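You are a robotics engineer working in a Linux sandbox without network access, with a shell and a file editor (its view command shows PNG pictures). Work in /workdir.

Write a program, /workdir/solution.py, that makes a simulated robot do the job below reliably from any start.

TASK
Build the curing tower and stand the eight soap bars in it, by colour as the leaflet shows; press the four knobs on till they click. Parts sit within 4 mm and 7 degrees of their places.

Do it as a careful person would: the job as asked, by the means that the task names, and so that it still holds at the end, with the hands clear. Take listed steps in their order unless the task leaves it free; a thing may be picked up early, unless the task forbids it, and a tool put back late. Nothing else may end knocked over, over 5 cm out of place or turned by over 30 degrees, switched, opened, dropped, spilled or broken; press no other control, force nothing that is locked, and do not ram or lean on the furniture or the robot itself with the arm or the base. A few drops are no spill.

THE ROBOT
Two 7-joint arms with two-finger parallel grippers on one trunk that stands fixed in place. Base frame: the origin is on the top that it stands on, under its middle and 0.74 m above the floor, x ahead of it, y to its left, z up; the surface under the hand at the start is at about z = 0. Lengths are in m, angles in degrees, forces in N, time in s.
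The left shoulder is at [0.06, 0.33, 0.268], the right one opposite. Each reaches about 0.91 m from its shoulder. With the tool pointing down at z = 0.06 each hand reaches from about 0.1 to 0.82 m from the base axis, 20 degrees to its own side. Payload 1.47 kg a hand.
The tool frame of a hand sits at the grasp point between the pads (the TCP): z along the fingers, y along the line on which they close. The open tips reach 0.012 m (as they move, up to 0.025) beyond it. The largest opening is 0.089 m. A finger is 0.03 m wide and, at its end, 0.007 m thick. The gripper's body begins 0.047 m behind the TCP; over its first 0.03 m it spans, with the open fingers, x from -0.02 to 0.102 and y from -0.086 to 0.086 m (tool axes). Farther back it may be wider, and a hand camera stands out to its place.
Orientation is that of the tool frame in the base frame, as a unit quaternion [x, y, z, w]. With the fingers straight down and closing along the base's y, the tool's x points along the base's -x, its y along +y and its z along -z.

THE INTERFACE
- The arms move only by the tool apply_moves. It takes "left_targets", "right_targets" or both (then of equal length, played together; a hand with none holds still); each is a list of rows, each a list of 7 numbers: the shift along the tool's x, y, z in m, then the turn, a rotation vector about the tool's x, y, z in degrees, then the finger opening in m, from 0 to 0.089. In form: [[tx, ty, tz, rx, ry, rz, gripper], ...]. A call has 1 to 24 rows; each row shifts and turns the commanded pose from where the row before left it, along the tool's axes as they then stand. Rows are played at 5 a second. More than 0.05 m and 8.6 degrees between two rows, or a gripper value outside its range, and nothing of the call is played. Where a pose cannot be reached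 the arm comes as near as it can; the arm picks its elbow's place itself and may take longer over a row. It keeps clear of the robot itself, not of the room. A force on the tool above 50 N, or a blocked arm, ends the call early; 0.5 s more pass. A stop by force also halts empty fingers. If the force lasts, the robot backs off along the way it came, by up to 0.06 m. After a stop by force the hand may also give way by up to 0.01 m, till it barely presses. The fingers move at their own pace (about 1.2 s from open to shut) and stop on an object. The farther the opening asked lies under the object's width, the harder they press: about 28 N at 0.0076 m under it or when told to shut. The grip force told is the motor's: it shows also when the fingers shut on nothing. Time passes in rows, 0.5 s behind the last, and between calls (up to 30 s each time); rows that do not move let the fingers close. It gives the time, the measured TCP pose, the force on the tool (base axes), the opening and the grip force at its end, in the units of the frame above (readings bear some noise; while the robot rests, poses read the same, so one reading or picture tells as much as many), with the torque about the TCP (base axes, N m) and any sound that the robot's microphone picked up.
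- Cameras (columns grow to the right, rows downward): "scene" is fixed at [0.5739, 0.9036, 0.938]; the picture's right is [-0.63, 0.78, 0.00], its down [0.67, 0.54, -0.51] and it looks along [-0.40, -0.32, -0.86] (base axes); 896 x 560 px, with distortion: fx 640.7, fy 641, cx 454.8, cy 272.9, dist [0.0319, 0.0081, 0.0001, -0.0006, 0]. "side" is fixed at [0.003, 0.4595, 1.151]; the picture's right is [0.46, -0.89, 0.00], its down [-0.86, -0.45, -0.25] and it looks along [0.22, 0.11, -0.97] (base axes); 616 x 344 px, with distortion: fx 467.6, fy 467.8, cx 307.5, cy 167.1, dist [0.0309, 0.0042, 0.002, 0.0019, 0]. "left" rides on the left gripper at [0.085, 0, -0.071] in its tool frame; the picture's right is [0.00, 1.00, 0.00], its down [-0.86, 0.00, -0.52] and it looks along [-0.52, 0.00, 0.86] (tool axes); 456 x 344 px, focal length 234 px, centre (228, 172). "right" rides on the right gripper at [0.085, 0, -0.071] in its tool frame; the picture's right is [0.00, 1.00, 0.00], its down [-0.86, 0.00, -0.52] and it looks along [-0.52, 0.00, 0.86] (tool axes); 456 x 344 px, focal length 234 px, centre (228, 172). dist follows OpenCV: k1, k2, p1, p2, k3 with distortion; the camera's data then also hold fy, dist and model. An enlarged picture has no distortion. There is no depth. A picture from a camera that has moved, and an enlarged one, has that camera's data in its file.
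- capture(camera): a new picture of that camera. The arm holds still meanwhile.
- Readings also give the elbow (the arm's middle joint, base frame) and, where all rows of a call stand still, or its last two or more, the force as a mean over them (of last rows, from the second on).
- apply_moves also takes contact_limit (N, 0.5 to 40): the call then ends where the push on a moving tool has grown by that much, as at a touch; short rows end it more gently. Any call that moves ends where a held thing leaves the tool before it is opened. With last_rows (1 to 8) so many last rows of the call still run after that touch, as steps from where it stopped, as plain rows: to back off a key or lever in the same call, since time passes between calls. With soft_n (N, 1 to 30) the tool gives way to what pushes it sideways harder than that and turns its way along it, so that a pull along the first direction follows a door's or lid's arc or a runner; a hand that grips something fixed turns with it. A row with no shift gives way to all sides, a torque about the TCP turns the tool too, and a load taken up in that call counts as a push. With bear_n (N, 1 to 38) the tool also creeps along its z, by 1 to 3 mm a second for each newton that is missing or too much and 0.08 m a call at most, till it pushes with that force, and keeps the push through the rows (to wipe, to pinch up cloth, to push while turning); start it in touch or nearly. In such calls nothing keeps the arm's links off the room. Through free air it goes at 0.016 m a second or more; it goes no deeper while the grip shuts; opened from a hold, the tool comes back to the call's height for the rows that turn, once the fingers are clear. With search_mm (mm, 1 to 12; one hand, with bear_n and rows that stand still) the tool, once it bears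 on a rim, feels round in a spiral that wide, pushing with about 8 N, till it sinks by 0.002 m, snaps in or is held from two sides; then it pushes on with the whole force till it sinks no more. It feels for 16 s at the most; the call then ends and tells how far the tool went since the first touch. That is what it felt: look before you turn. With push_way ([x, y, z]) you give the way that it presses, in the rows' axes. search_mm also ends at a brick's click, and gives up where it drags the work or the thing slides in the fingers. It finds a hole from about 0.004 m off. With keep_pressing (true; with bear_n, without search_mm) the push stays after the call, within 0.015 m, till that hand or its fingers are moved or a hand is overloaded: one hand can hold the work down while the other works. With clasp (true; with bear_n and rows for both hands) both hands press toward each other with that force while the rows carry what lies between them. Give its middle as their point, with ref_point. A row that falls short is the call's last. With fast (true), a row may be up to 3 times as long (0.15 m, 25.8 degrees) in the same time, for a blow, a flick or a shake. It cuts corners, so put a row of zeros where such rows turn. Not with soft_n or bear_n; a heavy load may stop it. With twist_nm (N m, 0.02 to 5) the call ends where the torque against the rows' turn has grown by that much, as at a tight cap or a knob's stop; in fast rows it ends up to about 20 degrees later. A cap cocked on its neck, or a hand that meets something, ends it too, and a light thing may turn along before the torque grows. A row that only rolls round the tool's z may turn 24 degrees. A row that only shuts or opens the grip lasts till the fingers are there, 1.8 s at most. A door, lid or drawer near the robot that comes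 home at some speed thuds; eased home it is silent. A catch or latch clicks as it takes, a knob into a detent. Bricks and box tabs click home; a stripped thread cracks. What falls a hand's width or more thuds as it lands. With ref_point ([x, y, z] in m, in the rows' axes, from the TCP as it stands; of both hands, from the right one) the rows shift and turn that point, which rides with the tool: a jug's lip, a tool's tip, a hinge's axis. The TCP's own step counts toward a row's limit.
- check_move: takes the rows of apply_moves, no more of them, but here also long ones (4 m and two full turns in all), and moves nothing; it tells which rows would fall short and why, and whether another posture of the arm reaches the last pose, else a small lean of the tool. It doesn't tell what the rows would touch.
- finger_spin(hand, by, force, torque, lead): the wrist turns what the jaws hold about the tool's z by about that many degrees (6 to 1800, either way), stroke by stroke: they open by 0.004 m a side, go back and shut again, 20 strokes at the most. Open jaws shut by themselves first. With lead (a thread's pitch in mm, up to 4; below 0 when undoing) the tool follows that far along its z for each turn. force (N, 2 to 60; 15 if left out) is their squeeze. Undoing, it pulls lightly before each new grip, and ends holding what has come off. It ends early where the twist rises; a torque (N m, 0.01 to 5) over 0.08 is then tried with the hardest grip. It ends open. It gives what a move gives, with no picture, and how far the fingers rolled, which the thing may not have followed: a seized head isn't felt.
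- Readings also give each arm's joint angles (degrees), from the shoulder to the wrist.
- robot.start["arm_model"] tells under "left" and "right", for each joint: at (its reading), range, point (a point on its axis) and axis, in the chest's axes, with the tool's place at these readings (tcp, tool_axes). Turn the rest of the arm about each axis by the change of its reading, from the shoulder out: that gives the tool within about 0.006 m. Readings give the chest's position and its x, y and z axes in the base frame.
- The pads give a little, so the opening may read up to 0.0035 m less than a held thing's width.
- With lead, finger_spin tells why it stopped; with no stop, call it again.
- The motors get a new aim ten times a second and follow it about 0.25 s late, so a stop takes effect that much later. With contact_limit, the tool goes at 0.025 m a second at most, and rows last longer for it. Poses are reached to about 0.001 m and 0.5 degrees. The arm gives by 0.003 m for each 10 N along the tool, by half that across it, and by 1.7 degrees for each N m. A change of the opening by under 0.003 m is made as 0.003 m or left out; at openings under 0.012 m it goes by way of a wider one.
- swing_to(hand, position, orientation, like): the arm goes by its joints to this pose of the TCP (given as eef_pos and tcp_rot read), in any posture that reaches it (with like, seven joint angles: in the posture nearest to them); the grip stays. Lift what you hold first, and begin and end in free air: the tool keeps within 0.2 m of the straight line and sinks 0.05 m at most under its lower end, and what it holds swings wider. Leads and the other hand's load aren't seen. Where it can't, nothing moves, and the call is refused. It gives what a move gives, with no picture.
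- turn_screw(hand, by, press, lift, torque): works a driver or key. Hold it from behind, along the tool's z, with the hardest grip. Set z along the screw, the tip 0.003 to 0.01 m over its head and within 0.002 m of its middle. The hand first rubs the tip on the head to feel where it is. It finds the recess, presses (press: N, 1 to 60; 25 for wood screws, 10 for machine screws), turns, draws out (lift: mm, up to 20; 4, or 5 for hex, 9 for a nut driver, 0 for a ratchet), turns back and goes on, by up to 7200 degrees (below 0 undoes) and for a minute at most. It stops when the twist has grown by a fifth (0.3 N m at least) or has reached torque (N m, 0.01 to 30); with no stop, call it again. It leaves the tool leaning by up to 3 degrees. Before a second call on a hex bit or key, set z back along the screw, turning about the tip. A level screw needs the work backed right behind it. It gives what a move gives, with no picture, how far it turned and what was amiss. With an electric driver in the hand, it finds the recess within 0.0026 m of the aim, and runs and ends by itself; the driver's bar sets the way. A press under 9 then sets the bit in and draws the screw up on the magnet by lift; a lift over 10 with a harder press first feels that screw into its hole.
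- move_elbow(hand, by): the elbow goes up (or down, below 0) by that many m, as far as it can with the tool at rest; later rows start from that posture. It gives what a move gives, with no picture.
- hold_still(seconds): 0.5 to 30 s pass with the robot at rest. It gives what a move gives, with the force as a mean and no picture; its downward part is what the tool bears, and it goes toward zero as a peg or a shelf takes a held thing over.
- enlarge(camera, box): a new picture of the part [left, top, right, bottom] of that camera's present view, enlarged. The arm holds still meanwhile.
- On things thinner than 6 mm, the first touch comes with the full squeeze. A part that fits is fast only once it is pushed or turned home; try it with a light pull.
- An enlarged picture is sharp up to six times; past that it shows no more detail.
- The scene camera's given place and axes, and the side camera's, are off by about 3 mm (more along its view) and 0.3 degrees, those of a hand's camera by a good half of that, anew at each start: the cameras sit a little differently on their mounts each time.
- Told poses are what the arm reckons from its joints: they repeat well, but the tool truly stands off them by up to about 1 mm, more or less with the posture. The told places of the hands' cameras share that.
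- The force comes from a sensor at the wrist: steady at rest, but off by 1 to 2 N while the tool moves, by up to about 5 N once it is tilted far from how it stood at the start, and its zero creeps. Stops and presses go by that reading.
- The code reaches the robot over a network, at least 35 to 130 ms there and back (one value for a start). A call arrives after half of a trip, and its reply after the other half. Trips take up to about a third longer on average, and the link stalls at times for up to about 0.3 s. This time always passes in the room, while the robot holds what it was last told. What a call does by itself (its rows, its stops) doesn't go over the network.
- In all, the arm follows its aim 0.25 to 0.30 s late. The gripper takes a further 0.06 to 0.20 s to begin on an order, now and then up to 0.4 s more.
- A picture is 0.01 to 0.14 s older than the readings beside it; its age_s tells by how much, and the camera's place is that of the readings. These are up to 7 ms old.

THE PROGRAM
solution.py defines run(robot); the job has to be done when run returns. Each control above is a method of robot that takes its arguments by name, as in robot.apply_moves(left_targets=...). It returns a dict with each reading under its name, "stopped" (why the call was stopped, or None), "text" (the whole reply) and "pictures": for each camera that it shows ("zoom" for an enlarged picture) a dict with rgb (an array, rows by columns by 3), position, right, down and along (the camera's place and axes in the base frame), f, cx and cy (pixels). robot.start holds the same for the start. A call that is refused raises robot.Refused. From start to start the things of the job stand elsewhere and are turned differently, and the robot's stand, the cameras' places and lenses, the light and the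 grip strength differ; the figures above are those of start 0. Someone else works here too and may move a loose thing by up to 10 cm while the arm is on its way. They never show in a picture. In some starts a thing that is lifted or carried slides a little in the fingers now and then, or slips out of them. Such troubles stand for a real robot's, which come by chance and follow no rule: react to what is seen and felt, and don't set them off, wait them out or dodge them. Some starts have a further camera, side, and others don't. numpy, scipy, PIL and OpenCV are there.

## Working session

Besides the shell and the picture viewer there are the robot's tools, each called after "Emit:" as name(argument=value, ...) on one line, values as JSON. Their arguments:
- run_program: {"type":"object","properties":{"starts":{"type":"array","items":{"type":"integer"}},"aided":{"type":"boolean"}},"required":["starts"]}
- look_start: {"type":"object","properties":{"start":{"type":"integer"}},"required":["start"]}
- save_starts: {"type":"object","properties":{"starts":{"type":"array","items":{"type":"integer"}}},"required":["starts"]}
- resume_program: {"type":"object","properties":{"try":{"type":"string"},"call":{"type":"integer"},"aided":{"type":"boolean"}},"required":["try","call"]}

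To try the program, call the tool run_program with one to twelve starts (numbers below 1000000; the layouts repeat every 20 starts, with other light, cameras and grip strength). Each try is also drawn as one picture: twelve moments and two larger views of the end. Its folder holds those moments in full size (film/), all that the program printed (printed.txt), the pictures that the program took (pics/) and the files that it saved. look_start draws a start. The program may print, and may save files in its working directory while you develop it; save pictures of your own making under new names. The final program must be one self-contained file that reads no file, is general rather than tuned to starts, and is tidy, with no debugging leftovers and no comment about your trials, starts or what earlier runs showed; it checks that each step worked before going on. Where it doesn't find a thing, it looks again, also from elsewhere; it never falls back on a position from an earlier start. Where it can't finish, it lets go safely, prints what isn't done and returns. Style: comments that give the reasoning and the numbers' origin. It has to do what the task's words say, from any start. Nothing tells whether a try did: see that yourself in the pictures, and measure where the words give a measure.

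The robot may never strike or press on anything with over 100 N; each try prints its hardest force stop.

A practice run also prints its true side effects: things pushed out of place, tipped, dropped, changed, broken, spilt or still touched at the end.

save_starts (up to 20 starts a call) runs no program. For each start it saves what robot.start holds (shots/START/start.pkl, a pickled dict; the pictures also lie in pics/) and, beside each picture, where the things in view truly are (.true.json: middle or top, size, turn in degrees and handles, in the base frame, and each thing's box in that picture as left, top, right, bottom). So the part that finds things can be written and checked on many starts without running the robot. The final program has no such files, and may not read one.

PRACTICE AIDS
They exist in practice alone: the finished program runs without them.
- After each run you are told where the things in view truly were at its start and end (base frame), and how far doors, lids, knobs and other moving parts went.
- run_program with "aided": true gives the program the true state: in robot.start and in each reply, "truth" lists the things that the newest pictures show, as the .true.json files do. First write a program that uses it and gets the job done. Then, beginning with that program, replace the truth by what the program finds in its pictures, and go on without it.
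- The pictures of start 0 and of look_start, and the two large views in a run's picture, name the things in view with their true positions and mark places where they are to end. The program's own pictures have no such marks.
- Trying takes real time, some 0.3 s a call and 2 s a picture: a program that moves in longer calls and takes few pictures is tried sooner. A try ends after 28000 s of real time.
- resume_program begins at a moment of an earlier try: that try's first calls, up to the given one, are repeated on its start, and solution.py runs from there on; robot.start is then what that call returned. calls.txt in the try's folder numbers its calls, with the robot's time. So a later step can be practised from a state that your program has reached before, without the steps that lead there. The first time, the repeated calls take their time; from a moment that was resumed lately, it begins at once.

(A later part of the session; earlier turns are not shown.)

```bash
cd /workdir && cat src/d_vision.py src/e_table.py
```

```text
# ---------------------------------------------------------------- seeing
# A thing is found by laying its shape's outline over the pictures: first a coarse search on
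# maps of its colour, then a least-squares fit to the edges.

# Colours are logs of ratios to the grey table, so that shade and colour cast drop out.
# For each: hue, tolerance of hue, and the saturations where it begins and is complete.
COLOURS = {"wood": (4, 12, 0.15, 0.25), "brown": (-13, 24, 0.08, 0.17),
           "yellow": (22, 10, 0.2, 0.55), "green": (90, 32, 0.09, 0.2),
           "purple": (-114, 27, 0.14, 0.25), "pink": (-57, 26, 0.16, 0.26)}

# How far a thing that rests on a level top may be off: along, then about x, y and z.
RESTING = (10, 10, 0.5, 0.2, 0.2, 10)
UPRIGHT = np.eye(3)


def sample(image, pixels):
    rows = pixels.reshape(-1, pixels.shape[-2], 2).astype(np.float32)
    values = cv2.remap(image, rows, None, cv2.INTER_LINEAR, borderMode=cv2.BORDER_CONSTANT)
    return values.reshape(pixels.shape[:-1] + image.shape[2:])


class View:
    """A hand camera's picture, with the camera's pose and the pixels that count."""

    def __init__(self, picture, pose, grey):
        self.pose, self.eye, self.focal = pose, pose[:3, 3], picture["f"]
        self.middle = np.array([picture["cx"], picture["cy"]]) - 0.5
        self.rgb = cv2.GaussianBlur(picture["rgb"].astype(np.float32), (0, 0), 0.7)
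        red, green, blue = np.log(self.rgb / np.float32(grey) + 0.04).transpose(2, 0, 1)
        warm, cool = red - blue, (2 * green - red - blue) / np.float32(np.sqrt(3))
        self.light = (red + green + blue) / 3
        self.hue, self.saturation = np.degrees(np.arctan2(cool, warm)), np.hypot(warm, cool)
        self.valid = np.pad(np.ones(np.subtract(self.light.shape, 4), np.float32), 2)
        self.half, self.maps = np.array(self.light.shape[::-1]) / 2, {}

    def project(self, points):
        local = (points - self.eye) @ self.pose[:3, :3]
        return local[..., :2] / np.maximum(local[..., 2:], 1e-3) * self.focal + self.middle

    def pixel_size(self, point):
        return max((point - self.eye) @ self.pose[:3, 2], 0.02) / self.focal

    def blank(self, solids, pose):
        """Leaves out the pixels that these solids cover."""
        for solid in solids:
            hull = cv2.convexHull(self.project(carry(pose, solid.corners)).round().astype(np.int32))
            cv2.fillConvexPoly(self.valid, hull, 0)
            cv2.polylines(self.valid, [hull], True, 0, 5)

    def blank_balls(self, centres, radii):
        for centre, radius in zip(centres, radii):
            if (centre - self.eye) @ self.pose[:3, 2] > 1.5 * radius:
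                cv2.circle(self.valid, self.project(centre).astype(int).tolist(),
                           int(radius / self.pixel_size(centre)), 0, -1)

    def likeness(self, colour):
        """For each pixel, how well it agrees with the colour."""
        if colour not in self.maps:
            if colour == "black":
                like = ramp(self.light, -0.5, -1.2)
            elif colour == "grey":
                like = ramp(self.saturation, 0.26, 0.16) * ramp(self.light, -1.2, -0.9)
            elif colour == "white":
                # White has the table's hue; it is only lighter than the table beside it.
                like = (self.light - 3 * np.maximum(self.saturation - 0.2, 0)) / 0.2
            else:
                hue, tolerance, begins, complete = COLOURS[colour]
                off = abs((self.hue - hue + 180) % 360 - 180) / tolerance
                # Deep shade beside wood takes on a little of its hue.
                tint = 0.2 * np.maximum(-0.3 - self.light, 0) * (colour == "wood")
                like = ramp(off, 1.4, 0.8) * ramp(self.saturation - tint, begins, complete)
                if colour == "brown":
                    like *= ramp(self.light, -0.25, -0.5)
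            self.maps[colour] = like.astype(np.float32)
        return self.maps[colour]

    def contrast(self, colour, inner, outer):
        """How well pairs of pixels show the colour's border, and whether each pair counts."""
        if colour == "any":
            inside, outside = sample(self.rgb, inner) + 8, sample(self.rgb, outer) + 8
            step = ramp(norm(np.log(inside / outside), axis=-1), 0.1, 0.35)
            return step, sample(self.valid, inner) * sample(self.valid, outer)
        like = self.likeness(colour.removeprefix("mark on "))
        step = np.clip(sample(like, inner) - sample(like, outer), -1, 1)
        if colour.startswith("mark"):
            # Within a mark it is darker than round it, or of another colour.
            darker = (sample(self.light, outer) - sample(self.light, inner)) / 0.3
            step = np.clip(np.maximum(darker, -step), 0, 1) * sample(like, outer)
        if colour == "white":
            # Its shaded side is darker than the table.
            step = np.maximum(step, -0.6 * step) * sample(self.likeness("grey"), inner)
        return step, sample(self.valid, inner) * sample(self.valid, outer)

    def edge_near(self, colour, pixels, normal, reach):
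        """Along each normal, the offset of the likeliest border and how sure it is."""
        offsets = span(reach + 0.5, 0.5)
        line, across = pixels[:, None] + offsets[:, None] * normal[:, None], normal[:, None]
        slope = norm(sample(self.rgb, line + across / 2) - sample(self.rgb, line - across / 2),
                     axis=2)
        step, counts = self.contrast(colour, line - 1.6 * across, line + 1.6 * across)
        before, here, after = slope[:, :-2], slope[:, 1:-1], slope[:, 2:]
        sure = (np.maximum(step, 0) * counts)[:, 1:-1] * here / (here + 4)
        sure *= (here > before) & (here >= after)
        best = np.arange(len(pixels)), (sure / (1 + (offsets[1:-1] / reach) ** 2)).argmax(1)
        # The top of a parabola through the peak.
        fine = (before - after)[best] / np.minimum((before - 2 * here + after)[best], -1e-6) / 4
        return offsets[1:-1][best[1]] + np.clip(fine, -0.25, 0.25), sure[best]


@dataclass(eq=False)
class Thing:
    shape: Shape
    colour: str
    pose: np.ndarray = None

    @property
    def centre(self):
        return carry(self.pose, self.shape.centre)

    @property
    def members(self):
        return [(solid, self.pose) for solid in self.shape.solids + self.shape.marks[:1]]


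def crowd_of(things):
    return Crowd([member for thing in things for member in thing.members])


class Matcher:
    """Fits a thing to some views, heeding the other things that are in the way. Riders are
    those of the others that move with it; their outlines count too."""

    def __init__(self, thing, views, others=(), riders=()):
        self.shape, self.views = thing.shape, views
        self.pieces = []
        for piece in (thing, *riders):
            rest = [other for other in (thing, *others) if other is not piece]
            self.pieces.append((
                piece, np.eye(4) if piece is thing else inv(thing.pose) @ piece.pose, crowd_of(rest),
                crowd_of(other for other in rest if other.colour == piece.colour)))

    def outlines(self, pose, count, occlusion=True):
        """The visible stretches of outline: view, colour, points, outward, a pixel's size."""
        for view, (piece, offset, others, alike) in itertools.product(self.views, self.pieces):
            shape, placed = piece.shape, pose @ offset
            centre = carry(placed, shape.centre)
            pixel = view.pixel_size(centre)
            if norm(view.project(centre) - view.half) > 300 + shape.radius / pixel:
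                continue
            points, outward, mark = shape.outline(carry(inv(placed), view.eye),
                                                  int(count * shape.radius / self.shape.radius))
            points, outward = carry(placed, points), outward @ placed[:3, :3].T
            seen = np.ones(len(points), bool)
            if occlusion:
                # A border is lost behind another thing, and before one of the same colour.
                sight = unit(points - view.eye)
                seen = ~(others.hides(view.eye, points - 4 * MM * sight, MM)
                         | alike.hides(view.eye, points + 2 * pixel * outward + 0.2 * sight) & ~mark)
            ground = "grey" if shape is KNOB else "wood"
            for colour, chosen in ((piece.colour, seen & ~mark), (f"mark on {ground}", seen & mark)):
                if chosen.any():
                    yield view, colour, points[chosen], outward[chosen], pixel

    def scores(self, pose, shifts=np.zeros((1, 3)), slack=0.0, count=150):
        """For each shift of the pose, the share of the outline that the pictures show."""
        shown, tested = np.zeros(len(shifts)), np.zeros(len(shifts))
        for view, colour, points, outward, pixel in self.outlines(pose, count, not slack):
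            moved, side = points + shifts[:, None], outward * max(slack, 1.6 * pixel)
            step, counts = view.contrast(colour, view.project(moved - side),
                                         view.project(moved + side))
            shown += (step * counts).sum(1)
            tested += counts.sum(1)
        # A pose that shows only a scrap of the outline proves little.
        return shown / np.maximum(tested, 0.3 * count)

    def share_in_view(self, pose):
        """How much of the outline the pictures could show, at best."""
        seen = sum(sample(view.valid, view.project(points)).sum()
                   for view, _, points, *_ in self.outlines(pose, 100))
        return seen / max(1, sum(len(points) for _, _, points, *_ in self.outlines(pose, 100, False)))

    def edges(self, pose, reach):
        """The borders found within reach of the outline: view, points, the normals in the
        picture, how many pixels along them the borders lie, and how sure each is."""
        for view, colour, points, outward, pixel in self.outlines(pose, 200):
            pixels = view.project(points)
            along = view.project(points + 1e-4 * np.cross(outward, unit(points - view.eye)))
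            normal = unit((along - pixels)[:, ::-1] * (1, -1))
            normal *= np.sign((normal * (view.project(points + 1e-4 * outward) - pixels))
                              .sum(1, keepdims=True))
            yield view, points, normal, *view.edge_near(colour, pixels, normal, max(2.0, reach / pixel))

    def snugness(self, pose):
        """Evidence for the pose that is fine enough to tell a bar's wavy top from its foot:
        each bit of outline speaks for it if it lies right on an edge, and else against it."""
        return sum((sure * np.exp(-gap ** 2) - 0.3).sum()
                   for *_, gap, sure in self.edges(pose, 0)) / (200 * len(self.views))

    def right_way(self, pose):
        """The pose, or else the same turned end for end. Parts seldom land upside down."""
        flipped = self.fit(pose @ about(self.shape.centre, turn(X, 180)), UPRIGHT, RESTING, 0.004)
        return max(pose, flipped, key=lambda pose: self.snugness(pose) + 0.01 * pose[2, 2])

    def fit(self, pose, axes, spread, reach):
        """Gauss-Newton on the edges. spread: how far the pose may be off, along the axes
        (mm) and about them (degrees). reach: how far off an edge is looked for at first."""
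        guess, motion = pose, np.zeros(6)
        pivot, prior = carry(pose, self.shape.centre), np.diag(1 / np.square(spread))
        if self.shape.round:
            # A turn about its own axis does not show, and is left as it is.
            prior[3:, 3:] += 100 * np.outer(axes @ pose[:3, 2], axes @ pose[:3, 2])
        for reach in reach * np.array([1, 0.7, 0.4, 0.2, 0.1, 0.0]):
            rows, gaps, weights = [np.zeros((0, 6))], [[]], [[]]
            for view, points, normal, gap, weight in self.edges(pose, reach):
                flows = np.array([np.broadcast_to(axis * MM, points.shape) for axis in axes]
                                 + [np.cross(axis, points - pivot) * np.radians(1) for axis in axes])
                rows.append(((view.project(points + 0.01 * flows) - view.project(points))
                             * normal).sum(2).T * 100)
                gaps.append(gap)
                weights.append(weight)
            rows, gaps, weights = np.vstack(rows), np.hstack(gaps), np.hstack(weights)
            step = np.zeros(6)
            for scale in (4, 2, 1, 0.7):
                # Edges count less the farther they lie from the fit. Neighbours share their
                # errors, so each is taken to be good to only 2 pixels.
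                share = weights / (1 + ((gaps - rows @ step) / scale) ** 2) / 2 ** 2
                step = np.linalg.solve(rows.T * share @ rows + prior,
                                       rows.T * share @ gaps - prior @ motion)
            motion += step
            pose = shift(*motion[:3] @ axes * MM) @ about(pivot, turn(motion[3:] @ axes)) @ guess
        return pose

    def locate(self, guesses, axes, spread, reach, swing):
        """Searches within reach along the first two axes and within swing about the third.
        Gives the best pose and its score."""
        step = max(reach / 7, 1.5 * MM)
        shifts = lattice(span(reach, step), span(reach, step)) @ axes[:2]
        found = []
        for guess in guesses:
            spins_freely = self.shape.round and abs(guess[:3, 2] @ axes[2]) > 0.99
            turns = [0] if spins_freely else span(swing, np.degrees(1.5 * step / self.shape.radius))
            for degrees in turns:
                pose = about(carry(guess, self.shape.centre), turn(axes[2], degrees)) @ guess
                scores = self.scores(pose, shifts, step, 60)
                found.append((scores.max(), shift(*shifts[scores.argmax()]) @ pose))
        found.sort(key=lambda entry: -entry[0])
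        poses = [self.fit(pose, axes, spread, 2 * step) for score, pose in found[:2 * len(guesses)]]
        scores = [self.scores(pose)[0] for pose in poses]
        return poses[np.argmax(scores)], max(scores)

    def follow(self, pose, axes, spread, searches):
        """Fits a thing that is most likely about where it is expected. Each search, of a
        reach and a swing, moves it farther only if the pictures are clearly for that."""
        best = self.fit(pose, axes, spread, 0.003)
        score = self.scores(best)[0]
        for reach, swing in searches:
            if score < 0.75:
                other, its_score = self.locate([pose], axes, np.multiply(spread, 3), reach, swing)
                if its_score > score + 0.1:
                    best, score = other, its_score
        return best, score
# ---------------------------------------------------------------- the work place
SHOULDERS = {"left": np.array([0.06, 0.33, 0.268]), "right": np.array([0.06, -0.33, 0.268])}
# Fixed to the robot: each arm's column with its flange and plugs, and the camera mast.
COLUMN = Shape([lathe([(47, 0), (47, 200)]), lathe([(66, 0), (66, 16)]),
                box((-85, -40), (-35, 35), (10, 70))])
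MAST = Shape([lathe([(54, 0), (54, 30), (36, 75)]), box((-132, 76), (-28, 28), (70, 108)),
              Solid(np.vstack([lattice((-20, 20), (-19, 19), (100,)),
                               lattice((-220, -180), (-19, 19), (900,))]))])

# Ahead of the robot and on its right stand walls, about 0.75 and 0.9 m from it.
WALLS = [box((700, 900), (-1000, 1500), (0, 1500)), box((-500, 900), (-1000, -850), (0, 1500))]

CELL = 0.003
PLAN_X, PLAN_Y = np.arange(-0.1, 0.56, CELL), np.arange(-0.28, 0.95, CELL)
PLAN = lattice(PLAN_X, PLAN_Y, [0.0]).reshape(len(PLAN_X), len(PLAN_Y), 3)
# Things that are no part of the job (cake slices, racks) are at most this high.
CLUTTER_HEIGHT = 0.06


def cell_of(points):
    """Column and row in the plan."""
    return (points[..., 1::-1] - (PLAN_Y[0], PLAN_X[0])) / CELL


def footprint(shape, pose, size):
    """A picture of the shape from above, in cells, with its centre in the middle."""
    picture = np.zeros((2 * size + 1, 2 * size + 1), np.uint8)
    corners = (carry(pose, shape.corners) - carry(pose, shape.centre))[:, 1::-1] / CELL + size
    cv2.fillConvexPoly(picture, cv2.convexHull((corners * 16).astype(np.int32)), 1, shift=4)
    return picture


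def disc(radius):
    return cv2.getStructuringElement(cv2.MORPH_ELLIPSE, (2 * round(radius / CELL) + 1,) * 2)


def top_view(views, colour, heights, in_the_way):
    """The views' mean likeness to the colour on level planes, and where there is any."""
    total, count = np.zeros((2,) + PLAN.shape[:2], np.float32)
    for view in views:
        coarse = PLAN[1::3, 1::3] + np.mean(heights) * Z
        hidden = in_the_way.hides(view.eye, coarse.reshape(-1, 3), 3 * MM)
        shown = cv2.resize(np.float32(~hidden.reshape(coarse.shape[:2])), PLAN.shape[1::-1])
        for height in heights:
            pixels = view.project(PLAN + height * Z)
            seen = sample(view.valid, pixels) * shown > 0.99
            total += seen * np.clip(sample(view.likeness(colour), pixels), -2, 3)
            count += seen
    return total / np.maximum(count, 1), count > 0


def mean_under(window, values, seen):
    """The mean of what is seen in a sliding window; less where little of it is seen."""
    window, seen = np.float32(window / window.sum()), np.float32(seen)
    return cv2.filter2D(values * seen, -1, window) / np.maximum(cv2.filter2D(seen, -1, window), 0.7)


def likely_places(thing, rest, views, in_the_way, region):
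    """Poses at which a patch of the thing's colour has about its footprint, best first."""
    shape = thing.shape
    heights = carry(rest, shape.corners)[:, 2]
    like, seen = top_view(views, thing.colour, np.linspace(heights.min(), heights.max(), 5)[1:4],
                          in_the_way)
    size = int(shape.radius / CELL) + 5
    upright = abs(rest[2, 2]) > 0.99
    yaws = np.arange(0, 1 if upright and shape.round else 180 if upright else 360,
                     np.degrees(0.012 / shape.radius))
    fits = []
    for yaw in yaws:
        inside = footprint(shape, turn(Z, yaw) @ rest, size)
        around = cv2.dilate(inside, disc(0.012)) - inside
        fits.append(mean_under(inside, like, seen) - mean_under(around, like, seen))
    best, yaw_index = np.max(fits, 0) * region, np.argmax(fits, 0)
    if thing.colour == "white":
        # White stands out against any colour; only a white patch on grey can be a knob.
        best *= ramp(mean_under(disc(0.02), *top_view(views, "grey", [0.012], in_the_way)), 0.6, 0.9)
    peaks = np.argwhere((best > 0.2) & (best == cv2.dilate(best, disc(0.012))))
    return [(best[i, j], shift(*PLAN[i, j]) @ turn(Z, yaws[yaw_index[i, j]]) @ rest)
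            for i, j in sorted(peaks, key=lambda peak: -best[tuple(peak)])]


class Table:
    """What is known of the work place: the parts, and all that the arms must keep off."""

    def __init__(self):
        self.fixtures = [Thing(COLUMN, "white", shift(*s[:2])) for s in SHOULDERS.values()]
        self.fixtures.append(Thing(MAST, "black", np.eye(4)))
        self.parts, self.mistaken, self.rack = [], [], None
        self.lost_at = SHOULDERS["left"]
        self.top = PLAN[..., 0] > -0.08
        self.to_clutter = np.zeros(PLAN.shape[:2], np.float32)
        # Until the table has been seen, the arms stay above all that may stand on it.
        self.no_go = [box((-100, 700), (-900, 1400), (0, 140)),
                      box((430, 700), (-900, 1400), (0, 275))]

    def others(self, *left_out):
        return [thing for thing in self.fixtures + self.parts if thing not in left_out]

    def obstacles(self, *left_out):
        return Crowd([member for thing in self.others(*left_out) for member in thing.members]
                     + [(solid, np.eye(4)) for solid in WALLS + self.no_go])

    def lose(self, part):
        self.parts.remove(part)
        self.lost_at = part.centre

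    def find_leaflet(self, views):
        """The leaflet stands at the far side; the tub and another leaflet are right of it."""
        leaflet = Thing(LEAFLET, "white")
        matcher = Matcher(leaflet, views, self.fixtures)
        leaflet.pose, score = max((matcher.locate([shift(0.5, y)], UPRIGHT, RESTING, 0.1, 35)
                                   for y in (0.2, 0.35, 0.5, 0.65)), key=lambda found: found[1])
        self.no_go = self.no_go[1:]
        if score > 0.55:
            self.fixtures.append(leaflet)
            right_end = carry(leaflet.pose, -0.21 * Y)[1] / MM
            self.no_go = [box((480, 700), (-900, right_end), (0, 200)),
                          box((490, 700), (-900, right_end - 150), (0, 275))]

    def find_edge(self, views):
        """The table ends on the left at the first line that is nowhere grey. The next table
        bears a plate rack and a leaflet."""
        grey, seen = top_view(views, "grey", [0.0], crowd_of(self.fixtures))
        gaps = (PLAN_Y > 0.5) & (np.percentile(np.where(seen, grey, 0), 90, axis=0) < 0.75)
        edge = PLAN_Y[gaps].min(initial=1.0)
        self.top &= PLAN_Y < edge
        self.no_go += [box((150, 700), (edge / MM + 70, 1400), (0, 160)),
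                       box((440, 700), (edge / MM + 120, 1400), (0, 275))]

    def find_rack(self):
        """The rack lies along the posts, if they all stand in one row."""
        feet = np.array([part.pose[:2, 3] for part in self.parts if part.shape is POST])
        if len(feet) == 4 and not self.rack:
            _, spread, axes = np.linalg.svd(feet - feet.mean(0))
            if spread[0] < 0.13 and spread[1] < 0.01:
                yaw = np.degrees(np.arctan2(axes[0, 1], axes[0, 0]))
                self.rack = Thing(RACK, "wood", shift(*feet.mean(0)) @ turn(Z, yaw))
                self.fixtures.append(self.rack)

    def find_clutter(self, views, unseen=False):
        """Clutter is what is neither a part nor bare table; later views can only lessen it.
        unseen tells whether it stays where these views show nothing."""
        grey, seen = top_view(views, "grey", [0.0], crowd_of(self.others()))
        clutter = self.top & (self.to_clutter == 0)
        clutter &= np.where(seen, grey < 0.45, unseen)
        clutter = cv2.morphologyEx(np.uint8(clutter), cv2.MORPH_OPEN, disc(CELL))
        self.to_clutter = cv2.distanceTransform(1 - clutter, cv2.DIST_L2, 5) * CELL

    def find(self, shape, colour, views, rests, most, least_score):
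        """Takes up the likeliest things of this kind that are not known yet."""
        thing, known, guesses = Thing(shape, colour), crowd_of(self.others()), []
        bare = self.top & (self.obstacles().distance(PLAN + 0.012 * Z) > 0.01)
        for rest in rests:
            region = bare
            if rest is IN_RACK and self.rack:
                region = crowd_of([self.rack]).distance(PLAN + 0.012 * Z) < 0
            guesses += likely_places(thing, rest, views, known, region)
        guesses.sort(key=lambda guess: -guess[0])
        matcher = Matcher(thing, views, self.others())
        # A knob's patch is too small to tell which way it lies.
        found = [matcher.locate([pose], UPRIGHT, RESTING, 0.012, 180 if shape is KNOB else 10)
                 for _, pose in guesses[:most + 3 * len(rests)]]
        found = [(pose, score) for pose, score in found if score > max(least_score, 0.6 * (shape is KNOB))]
        if len(rests) > 1:
            poses = [matcher.right_way(pose) for pose, _ in found]
            found = [(pose, matcher.snugness(pose)) for pose in poses]
        for pose, score in sorted(found, key=lambda entry: -entry[1]):
            thing = Thing(shape, colour, pose)
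            is_new = (crowd_of(self.parts).distance(thing.centre) > 0.006
                      and all(norm(thing.centre - place) > 0.01 for place in self.mistaken))
            if most and is_new:
                print(f"found {colour} {thing.centre.round(3)} up {thing.pose[2, 2]:.1f} score {score:.2f}") #DEBUG
                self.parts.append(thing)
                most -= 1

    def free_places(self):
        """A few places with much bare table round them, at the left arm's ease."""
        room = np.minimum(self.obstacles().distance(PLAN + 0.012 * Z), self.to_clutter)
        room = np.minimum(room, PLAN_Y[self.top.any(0)].max() - PLAN[..., 1])
        worth = room - 0.3 * abs(norm((PLAN - SHOULDERS["left"])[..., :2], axis=2) - 0.3)
        worth[(PLAN[..., 0] < 0.03) | (room < 0.05)] = -1
        for _ in range(3):
            if worth.max() > -1:
                place = PLAN[np.unravel_index(worth.argmax(), worth.shape)]
                worth[norm(PLAN - place, axis=2) < 0.1] = -1
                yield place
```

```bash
cd /workdir && cat src/f_body.py src/g_plan.py
```

```text
# ---------------------------------------------------------------- the arms' geometry
# From the arm model in robot.start: the joints turn about z and y by turns, and the left
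# arm's readings mirror the right one's. Shoulder to elbow, elbow to wrist, wrist to TCP:
UPPER_ARM, FOREARM, HAND = np.array([[0.0525, 0, 0.293], [-0.0775, 0, 0.3425], [-0.076, 0, 0.247]])
MIRROR = {"left": np.array([-1, 1, -1, 1, -1, 1, -1]), "right": np.ones(7)}
LOWEST, HIGHEST = np.array([[-175, -116, -175, -3, -175, -95, -175],
                            [175, 118, 175, 181, 175, 178, 175]])
HALF_TURN = np.diag([-1.0, -1, 1])
# Balls that fill the left arm as pictures show it: link, place in its frame, radius (mm).
BALLS = np.array([
    [0, 0, 0, -75, 48], [0, 0, 0, 0, 52], [1, 0, -70, 0, 52], [1, 0, -75, 60, 48],
    [1, 0, -60, 120, 50], [1, 0, 0, 125, 50], [1, 0, 0, 175, 48], [2, -40, 0, -70, 48],
    [2, 0, 0, 0, 52], [3, 0, 70, 0, 52], [3, -35, 65, 50, 48], [3, -70, 40, 85, 46],
    [3, -78, 0, 100, 46], [3, -78, 0, 160, 44], [4, 0, 10, -140, 40], [4, 0, 50, -95, 36],
    [4, 0, 65, -45, 36], [4, 0, 60, 0, 40], [5, 0, 0, 0, 46], [5, -40, 0, 0, 42],
    [5, -76, 0, 0, 42], [5, -76, 0, 50, 42], [5, -76, 0, 85, 42]])
LINK_OF_BALL, BALL_RADII = BALLS[:, 0], BALLS[:, 4] * MM


def rotations(axis, radians):
    """Rotation matrices about one axis, for an array of angles."""
    x, y, z = axis
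    cross, radians = np.array([[0, -z, y], [z, 0, -x], [-y, x, 0]]), np.asarray(radians)[..., None, None]
    return np.eye(3) + np.sin(radians) * cross + (1 - np.cos(radians)) * (cross @ cross)


def forward(side, joints):
    """The tool's pose and the balls' centres, for one posture or for a stack of them."""
    angles = np.moveaxis(np.radians(joints) * MIRROR[side], -1, 0)
    axes = list(itertools.accumulate(map(rotations, (Z, Y, Z, Y, Z, Y, Z), angles), np.matmul))
    elbow = SHOULDERS[side] + axes[2] @ UPPER_ARM
    wrist = elbow + axes[3] @ FOREARM
    origins = SHOULDERS[side], SHOULDERS[side], elbow, elbow, wrist, wrist
    tool = np.tile(np.eye(4), elbow.shape[:-1] + (1, 1))
    tool[..., :3, :3], tool[..., :3, 3] = axes[6] @ HALF_TURN, wrist + axes[5] @ HAND
    places = BALLS[:, 1:4] * (MM, -MM * MIRROR[side][0], MM)
    return tool, np.stack([origins[link] + axes[link] @ place
                           for link, place in zip(LINK_OF_BALL, places)], -2)


def postures(side, tool):
    """All postures that give the tool's pose, in closed form for each angle of joint 7."""
    q7 = np.radians(np.arange(-172, 173, 2.0))
    link6 = tool[:3, :3] @ HALF_TURN @ rotations(Z, -q7)
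    to_wrist = tool[:3, 3] - link6 @ HAND - SHOULDERS[side]
    with np.errstate(invalid="ignore"):
        q4 = np.arccos(((to_wrist ** 2).sum(1) - UPPER_ARM @ UPPER_ARM - FOREARM @ FOREARM)
                       / (2 * norm(UPPER_ARM) * norm(FOREARM)))
        q4 += np.arctan2(*UPPER_ARM[::2]) - np.arctan2(*FOREARM[::2])
        # The line from shoulder to wrist, seen from links 4 and 6, fixes joints 5 and 6.
        from4 = UPPER_ARM @ rotations(Y, q4) + FOREARM
        from6 = np.einsum("nji,nj->ni", link6, to_wrist)
        spread = np.arccos(from4[:, 2] / np.hypot(from6[:, 0], from6[:, 2]))
    found = []
    for wrist_way, way in itertools.product((1, -1), repeat=2):
        q6 = np.arctan2(-from6[:, 0], from6[:, 2]) + wrist_way * spread
        from5 = np.einsum("nij,nj->ni", rotations(Y, q6), from6)
        q5 = np.arctan2(from4[:, 1], from4[:, 0]) - np.arctan2(from5[:, 1], from5[:, 0])
        link3 = link6 @ rotations(Y, -q6) @ rotations(Z, -q5) @ rotations(Y, -q4)
        found.append(np.c_[np.arctan2(way * link3[:, 1, 2], way * link3[:, 0, 2]),
                           way * np.arccos(np.clip(link3[:, 2, 2], -1, 1)),
                           np.arctan2(way * link3[:, 2, 1], -way * link3[:, 2, 0]), q4, q5, q6, q7])
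    joints = (np.degrees(np.vstack(found)) * MIRROR[side] + 180) % 360 - 180
    return joints[((joints > LOWEST + 3) & (joints < HIGHEST - 3)).all(1)]


def raised(side, joints, height):
    """The nearest posture with the tool that much higher, by Newton's method, or None."""
    goal = shift(z=height) @ forward(side, joints)[0]
    for _ in range(5):
        tools = forward(side, joints + np.eye(8, 7, -1) / 10)[0]
        errors = np.c_[(goal - tools)[:, :3, 3],
                       Rotation.from_matrix((goal @ inv(tools))[:, :3, :3]).as_rotvec() / 5]
        if norm(errors[0]) < MM / 2:
            return joints if ((joints > LOWEST) & (joints < HIGHEST)).all() else None
        joints = joints - np.linalg.pinv(10 * (errors[1:] - errors[0]).T) @ errors[0]
    return None


def strain(joints):
    """How awkward a posture is: elbow out of the upright plane, a joint near its end."""
    near_end = ramp(np.minimum(joints - LOWEST, HIGHEST - joints), 20, 0).sum(-1)
    return np.radians(joints) ** 2 @ (0.02, 0.02, 0.6, 0, 0.2, 0, 0.02) + near_end


@lru_cache(None)
def hand_skin(opening_mm):
    """Points all over the hand, and a finer set on the fingers alone."""
    coarse = np.vstack([solid.skin(0.028) for solid in PALM + fingers(opening_mm)])
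    fine = np.vstack([solid.skin(0.008) for solid in fingers(opening_mm)])
    return coarse, fine[fine[:, 2] > -0.035]


def self_clearance(tools, balls, hand):
    """For each posture, how near the wrist and the hand come to the links before them."""
    to_hand = norm(carry(tools, hand)[:, :, None] - balls[:, None, LINK_OF_BALL <= 3], axis=-1)
    low, far = LINK_OF_BALL <= 1, LINK_OF_BALL >= 4
    to_wrist = norm(balls[:, far, None] - balls[:, None, low], axis=-1) - BALL_RADII[far, None]
    return np.minimum((to_hand - BALL_RADII[LINK_OF_BALL <= 3]).min((1, 2)),
                      (to_wrist - BALL_RADII[low]).min((1, 2)))
# ---------------------------------------------------------------- planning
# Margins. check_move reports a clash from 30 mm off a column, 25 mm off the other arm and
# 18 mm off the arm's own links. The others cover the errors of the shapes and of the fits.
OFF_COLUMN, OFF_OTHER_ARM, OFF_SELF = 0.028, 0.022, 0.018
OFF_FINGERS, OFF_PALM, OFF_TRAVEL = 0.002, 0.008, 0.018
# The fingers stand off a part by this much before they take it, and after they let go.
TAKE_GAP, RELEASE_GAP = 0.006, 0.003
RUNG = 0.03
GREATEST_TILT = 62
# Out of the way, high over each end of the table.
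PARKED = {"left": np.array([-87.0, -15, 0, 113, 0, 82, 0]),
          "right": np.array([-45.0, -15, 0, 113, 0, 82, 0])}


@dataclass(eq=False)
class Grip:
    tool: np.ndarray  # in the part's frame
    width: float
    cost: float = 0.0


@dataclass
class Spot:
    """One way to have a held part at a place: its pose, and the arm's posture there."""
    pose: np.ndarray
    joints: np.ndarray


@dataclass
class Transfer:
    arm: "Arm"
    part: Thing
    grip: Grip
    take: Spot
    put: Spot


@lru_cache(None)
def grips_of(shape):
    """Ways to hold the shape. Best is a 22 mm deep bite, in line with its middle. A tilted
    hand gets at a low thing only with the pads' lower corner, hence the side steps."""
    found = {}
    for rank, (yaw, width, xs, zs) in enumerate(shape.holds):
        face = lattice(np.linspace(*xs, 15), [0], np.arange(zs[0], zs[1] + 0.1)) * MM
        tip, middle, height = fingertip(width * MM), face.mean(0), np.ptp(zs) * MM
        for pitch, up, side in itertools.product(np.arange(-180, 180, 7.5 if shape.round else 15),
                                                 (0, 0.3), span(0.008, 0.004 if shape.round else 0.008)):
            line = shift(*middle + up * height * Z) @ turn(Y, pitch) @ shift(side, 0, -tip)
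            across, _, along = carry(inv(line), face).T
            for depth in np.arange(-0.045, 0.02, 0.001):
                # The pads are 28 mm wide and reach from 1 to 38 mm behind the tips.
                touched = (abs(across) < 0.014) & (abs(along - depth - tip + 0.0195) < 0.0185)
                bite = np.ptp(along[touched]) if touched.mean() > 0.04 else 0
                if min(0.3 * height, 0.008) < bite < 0.025 and along[touched].max() > depth + tip - 0.004:
                    lever = abs(carry(inv(line), shape.centre)[0]) + abs(across[touched].mean())
                    cost = 0.4 * rank + 1.5 * abs(np.log(bite / 0.022)) + lever / 0.03
                    tool = turn(Z, yaw) @ line @ shift(z=depth)
                    key = rank, pitch, *(tool[:3, 3] / (0.004, 0.004, height / 14)).round()
                    if key not in found or cost < found[key].cost:
                        found[key] = Grip(tool, width * MM, cost)
    return list(found.values())


def tilt_cost(tools):
    tilt = angle(tools[..., :3, 2], -Z)
    return np.where(tilt < GREATEST_TILT, (tilt / 35) ** 2, np.inf)


class Room:
    """Where one arm may be, given the table as it is known and the other arm's posture."""

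    def __init__(self, arm, other_joints=None, care=1.0):
        """care is the share of the margins that is kept. The other arm is parked, if not given."""
        table, other = arm.table, arm.other
        self.arm, self.side, self.care, self.to_clutter = arm, arm.side, care, table.to_clutter
        self.solids = table.obstacles(arm.load)
        self.columns = Crowd([column.members[0] for column in table.fixtures[:2]])
        tool, balls = forward(other.side, PARKED[other.side] if other_joints is None else other_joints)
        # The other arm's balls differ little in size, so all are taken as the largest.
        self.other = KDTree(np.vstack([balls, carry(tool, hand_skin(89)[0] * (0.4, 0.4, 1))]))

    def distance(self, points):
        height = points[..., 2]
        cells = np.clip(cell_of(points), 0, np.subtract(self.to_clutter.shape[::-1], 1))
        to_clutter = sample(self.to_clutter, cells.reshape(-1, *cells.shape[-2:]))
        to_clutter = np.maximum(to_clutter.reshape(height.shape), height - CLUTTER_HEIGHT)
        return np.minimum(np.minimum(height, to_clutter), self.solids.distance(points, 0.07))

    def hand_fits(self, tools, opening):
        """Whether the hand can come straight down to each of these poses."""
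        coarse, fine = hand_skin(round(opening / MM))
        fits = np.ones(len(tools), bool)
        for lift in (0, 0.01, 0.025, 0.05):
            for solids, points, margin in ((self.columns, coarse, OFF_COLUMN),
                                           (self, coarse[coarse[:, 2] < -0.035], OFF_PALM),
                                           (self, fine, OFF_FINGERS)):
                if fits.any():
                    fits[fits] = solids.distance(carry(tools[fits], points) + lift * Z).min(1) > margin * self.care
        return fits

    def arm_fits(self, joints, opening):
        """Whether each posture keeps the links clear, and the hand off the robot."""
        tools, balls = forward(self.side, joints)
        hand, outer = hand_skin(round(opening / MM))[0], LINK_OF_BALL >= 2
        points = np.concatenate([balls[:, outer], carry(tools, hand)], 1)
        radii = np.r_[BALL_RADII[outer], np.zeros(len(hand))]
        to_other = self.other.query(points, distance_upper_bound=0.15)[0] - BALL_RADII.max()
        return np.min([
            self_clearance(tools, balls, hand) / OFF_SELF,
            (self.columns.distance(points) - radii).min(1) / OFF_COLUMN,
            (to_other - radii).min(1) / OFF_OTHER_ARM,
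            (self.distance(points[:, :outer.sum()]) - BALL_RADII[outer]).min(1) / OFF_TRAVEL], 0) > self.care

    def is_free(self, joints, slack=0.0):
        """Whether the arm may swing through all these postures, with what it holds. It keeps
        above the height of loose things everywhere, as they may have been moved."""
        points = hand_skin(round(self.arm.width / MM))[0]
        if self.arm.load:
            points = np.vstack([points, carry(inv(self.arm.grip.tool), self.arm.load.shape.skin)])
        points = carry(forward(self.side, joints)[0], points)
        room = min(self.distance(points).min(), points[..., 2].min() - CLUTTER_HEIGHT)
        return room > OFF_TRAVEL * self.care + slack and self.arm_fits(joints, self.arm.width).all()

    def ladder(self, joints, rungs=7):
        """The postures that the arm passes as the tool rises."""
        ladder = [joints]
        while len(ladder) <= rungs and (higher := raised(self.side, ladder[-1], RUNG)) is not None:
            ladder.append(higher)
        return np.array(ladder)

    def postures_for(self, tools, opening, most_strain=6):
        """Clear postures for any of these poses, the easiest first, each with its index."""
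        pool = []
        for index, tool in enumerate(tools):
            joints = postures(self.side, tool)
            joints = joints[strain(joints) < most_strain]
            for shunned in self.arm.shunned:
                joints = joints[abs(joints - shunned).max(1, initial=0) > 20]
            costs = (strain(joints) + tilt_cost(tool) / 2
                     + abs(joints - self.arm.joints).max(1, initial=0) / 400)
            order = np.argsort(costs)
            unlike = order[np.unique((joints[order] / 25).round(), axis=0, return_index=True)[1]]
            pool += [(costs[i], index, joints[i]) for i in unlike]
        pool = [entry[1:] for entry in sorted(pool, key=lambda entry: entry[0])]
        for first in range(0, len(pool), 40):
            batch = pool[first:first + 40]
            fits = self.arm_fits(np.array([joints for _, joints in batch]), opening)
            yield from itertools.compress(batch, fits)

    def open_poses(self, poses, grip, gap):
        """Those poses of a part at which the hand has room, opened by the gap on each side."""
        poses = poses[np.isfinite(tilt_cost(poses @ grip.tool))]
        return poses[self.hand_fits(poses @ grip.tool, grip.width + 2 * gap)]

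    def spot(self, poses, grip, gap, most_strain=6):
        """The easiest of the part's poses that the arm can reach and rise from."""
        tools, opening = poses @ grip.tool, grip.width + 2 * gap
        for index, joints in itertools.islice(self.postures_for(tools, opening, most_strain), 20):
            ladder = self.ladder(joints, 4)
            if len(ladder) > 4 and self.arm_fits(ladder, opening).all():
                return Spot(poses[index], joints)
        return None

    def route(self, goal):
        """Postures for a swing from over the present pose to over the goal, as low as it can
        be, and round about if need be."""
        ladders = [[rung for rung in self.ladder(end) if self.is_free(rung[None])]
                   for end in (self.arm.joints, goal)]
        if not all(ladders):
            return None
        for level in np.arange(0, 0.5, RUNG):
            ends = [next((rung for rung in ladder if forward(self.side, rung)[0][2, 3] > level),
                         ladder[-1]) for ladder in ladders]
            if self.line_is_free(*ends):
                return ends
        return self.detour(*ends)

    def line_is_free(self, start, end):
        return self.is_free(np.linspace(start, end, 2 + int(abs(end - start).max() / 2.5)))

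    def detour(self, start, end):
        """Grows trees of free lines from both ends to random postures, until they meet."""
        trees = [[start]], [[end]]
        for spread in np.linspace(8, 60, 400):
            via = start + (end - start) * self.arm.random.uniform(0.1, 0.9)
            via = np.clip(via + self.arm.random.normal(0, spread, 7), LOWEST + 10, HIGHEST - 10)
            if not self.is_free(via[None], slack=0.01):
                continue
            reached = []
            for tree in trees:
                nearest = min(tree, key=lambda path: norm(path[-1] - via) + 40 * len(path))
                if self.line_is_free(nearest[-1], via):
                    tree.append(nearest + [via])
                    reached.append(tree[-1])
            if len(reached) == 2:
                return reached[0] + reached[1][-2::-1]
        return None


def plan_transfer(arms, parts, goals):
    """The simplest way to bring one of the parts to one of the goal poses in one grip."""
    options = []
    for part in parts:
        starts = part.pose @ part.shape.spins
        for grip in grips_of(part.shape):
            cost = grip.cost + tilt_cost(starts @ grip.tool).min() + tilt_cost(goals @ grip.tool).min()
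            cost += norm(part.centre - goals[0, :3, 3])
            # The left arm is nearer to the work. Awkward postures are a late resort.
            options += [(cost + rank + extra, arm, part, starts, grip, most_strain)
                        for rank, arm in enumerate(arms) if cost < np.inf
                        for extra, most_strain in ((0, 1.5), (1.2, 3.5), (3, 6))]
    rooms = {arm: Room(arm) for arm in arms}
    open_poses = {}
    for _, arm, part, starts, grip, most_strain in sorted(options, key=lambda option: option[0]):
        room = rooms[arm]
        if (part, grip) not in open_poses:
            puts = room.open_poses(goals, grip, RELEASE_GAP)
            open_poses[part, grip] = puts, room.open_poses(starts, grip, TAKE_GAP) if len(puts) else []
        puts, takes = open_poses[part, grip]
        put = len(takes) and room.spot(puts, grip, RELEASE_GAP, most_strain)
        take = put and room.spot(takes, grip, TAKE_GAP, most_strain)
        if take:
            return Transfer(arm, part, grip, take, put)
    return None
```

```bash
cd /workdir && cat src/h_arm.py
```

```text
# ---------------------------------------------------------------- moving
class Mishap(Exception):
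    """Something went wrong that a new look and another try may put right."""


def camera_poses(target, distance, bearings, leans=(14,), above=0):
    """Tool poses from which the camera shows the target, some degrees above the picture's
    middle. A bearing is the way on the table that runs down the picture; the camera's axis
    leans that way from the vertical."""
    return [shift(*target) @ turn(Z, bearing + 90) @ turn(X, 180 - lean + above) @ shift(z=-distance)
            @ turn(X, -above) @ inv(CAMERA_MOUNT) for bearing in bearings for lean in leans]


class Arm:
    """One arm with its hand and camera."""

    def __init__(self, robot, side, table):
        self.robot, self.side, self.table, self.other = robot, side, table, None
        self.load = self.grip = self.grey = None
        self.mount, self.opening, self.sounds, self.knocks = CAMERA_MOUNT, OPEN, "", 0
        self.random = np.random.default_rng(0)
        self.read(robot.start)
        self.aim, self.goal, self.shunned = self.tool, self.joints, []

    def read(self, reply):
        self.tool = shift(*reply[f"{self.side}_eef_pos"])
        self.tool[:3, :3] = Rotation.from_quat(reply[f"{self.side}_tcp_rot"]).as_matrix()
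        self.joints = np.array(reply[f"{self.side}_joint angles"])
        self.width = reply[f"{self.side}_grip_width"]
        self.sounds += str(reply.get("heard") or "")
        if self.load:
            self.load.pose = self.tool @ inv(self.grip.tool)
            if self.width < self.grip.width - 0.005:
                self.table.lose(self.load)
                self.load, self.aim = None, self.tool
                raise Mishap("the part slipped out of the fingers")

    def rows_to(self, tool, opening, count):
        """Equal rows that lead in a straight line from the commanded pose to this one."""
        change = inv(self.aim) @ tool
        rotation = turn_of(change) / count
        return [[*map(float, change[:3, 3] / count @ turn(rotation, k)[:3, :3]),
                 *map(float, rotation), float(opening)] for k in range(count)]

    def failure(self, reason):
        """The posture that the arm was making for is not to be tried again."""
        self.shunned.append(self.goal)
        self.aim = self.tool
        return Mishap(reason)

    def play(self, tool, still=0, row=0.02, **options):
        """Goes in a straight line, then stands for some rows. Tells why it stopped, if it did."""
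        change = inv(self.aim) @ tool
        count = int(max(norm(change[:3, 3]) / row, norm(turn_of(change)) / 6)) + 1
        rows = self.rows_to(tool, self.opening, count) + [[0] * 6 + [float(self.opening)]] * still
        reply = self.robot.apply_moves(**{f"{self.side}_targets": rows}, **options)
        self.aim = tool
        self.read(reply)
        if reply["stopped"] or "bear_n" in options:
            self.aim = self.tool
        return reply["stopped"]

    def move(self, tool):
        """A move through free air. After a push, the robot's commanded pose may differ from
        the one reckoned here, so a miss is put right once."""
        for _ in range(2):
            stopped = self.play(tool)
            if not stopped and norm((self.tool - tool)[:3, 3]) < 0.002:
                return
            print(f"  MISS {((self.tool - tool)[:3, 3] / MM).round(1)}") #DEBUG
            self.aim = self.tool
            if stopped:
                break
        raise self.failure(f"the arm did not get there: {stopped}")

    def lower(self, tool):
        """A move down among things, where nothing should be met."""
        if self.play(tool, contact_limit=8):
            self.knocks += 1
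            self.rise(0.02)
            raise self.failure("the hand met something on its way down")

    def rise(self, height):
        self.move(shift(z=height) @ self.aim)

    def feel(self, tool):
        """Goes slowly, until a light touch. Gives the height left to go. The force reading
        wavers by 2 N on the move, hence 5 N."""
        self.play(tool, contact_limit=5)
        return self.tool[2, 3] - tool[2, 3]

    def press(self, force, rows, **options):
        down = (-self.aim[2, :3]).tolist()
        return self.play(self.aim, still=rows, bear_n=force, push_way=down, **options) or ""

    def open(self, opening):
        self.opening = opening
        self.play(self.aim, still=1)

    def swing(self, joints):
        """Goes by the joints, in pieces so short that swing_to has no choice of way."""
        line = np.linspace(self.joints, joints, 20)
        length = norm(np.diff(forward(self.side, line)[0][:, :3, 3], axis=0), axis=1).sum()
        count = int(max(length / 0.3, abs(joints - self.joints).max() / 120)) + 1
        for posture in np.linspace(self.joints, joints, count + 1)[1:]:
            tool = forward(self.side, posture)[0]
            try:
                reply = self.robot.swing_to(
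                    hand=self.side, position=tool[:3, 3].tolist(), like=posture.tolist(),
                    orientation=Rotation.from_matrix(tool[:3, :3]).as_quat().tolist())
            except self.robot.Refused as refusal:
                print(f"  REFUSED {self.joints.round().tolist()} {posture.round().tolist()}") #DEBUG
                raise self.failure(f"a swing was refused: {refusal}") from None
            self.aim = tool
            self.read(reply)
            if reply["stopped"]:
                raise self.failure(f"a swing was stopped: {reply['stopped']}")

    def travel(self, goal):
        """Rises, and swings to somewhere over the pose of the goal posture."""
        self.goal = goal
        route = (Room(self, self.other.joints).route(goal)
                 or Room(self, self.other.joints, care=0.4).route(goal))
        if not route:
            raise self.failure("there is no free way")
        height = forward(self.side, route[0])[0][2, 3] - self.tool[2, 3]
        if height > RUNG / 2:
            self.rise(height)
        for joints in route[1:]:
            self.swing(joints)

    def park(self):
        if abs(self.joints - PARKED[self.side]).max() > 20:
            self.travel(PARKED[self.side])

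    def look_from(self, tools):
        """A view from the easiest of these poses, or None if none can be reached."""
        room = Room(self, self.other.joints)
        for _ in range(3):
            index, joints = next((choice for choice in room.postures_for(tools, self.width)
                                  if room.is_free(choice[1][None])), (None, None))
            if index is None:
                break
            with suppress(Mishap):
                self.travel(joints)
                if self.tool[2, 3] > tools[index][2, 3] + RUNG / 2:
                    self.move(tools[index])
                return self.look()
        return None

    def look(self):
        # The readings must be those of the arm at rest. The camera's axes are told more
        # finely than the tool's.
        self.read(self.robot.hold_still(seconds=0.5))
        picture = self.robot.capture(camera=self.side)["pictures"][self.side]
        axes = np.transpose([picture[axis] for axis in ("right", "down", "along")])
        self.tool[:3, :3] = Rotation.from_matrix(axes @ CAMERA_MOUNT[:3, :3].T).as_matrix()
        if self.grey is None:
            self.gauge_camera(picture)
        view = View(picture, self.tool @ self.mount, self.grey)
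        # The pads are left in where they are the background to a held part.
        view.blank(fingers(round(self.width / MM) + 12 * bool(self.load)), self.tool)
        for arm in (self, self.other):
            view.blank_balls(forward(arm.side, arm.joints)[1], BALL_RADII)
        return view

    def gauge_camera(self, picture):
        """From a picture of the table and the open fingers: the table's colour in this
        camera, and how far the camera sits off its given place."""
        view = View(picture, self.tool @ CAMERA_MOUNT, (1, 1, 1))
        view.blank(fingers(89), self.tool)
        pixels = view.project(PLAN[::3, ::3][abs(PLAN[::3, ::3] - (0.2, 0.2, 0)).max(2) < 0.3])
        colours = sample(view.rgb, pixels)[sample(view.valid, pixels) > 0.99]
        self.grey = np.median(colours, 0)
        for tolerance in (0.2, 0.1, 0.1):
            ratios = np.log(colours / self.grey + 0.01)
            self.grey = np.median(colours[(np.ptp(ratios, axis=1) < tolerance)
                                          & (abs(ratios.mean(1)) < 0.5)], 0)
        matcher = Matcher(Thing(OPEN_FINGERS, "black"), [View(picture, CAMERA_MOUNT, self.grey)])
        seen_at = np.eye(4)
        for reach in (0.005, 0.001):
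            seen_at = matcher.fit(seen_at, UPRIGHT, (5, 5, 5, 0.01, 0.01, 0.01), reach)
        self.mount = shift(*-seen_at[:3, 3]) @ CAMERA_MOUNT
```

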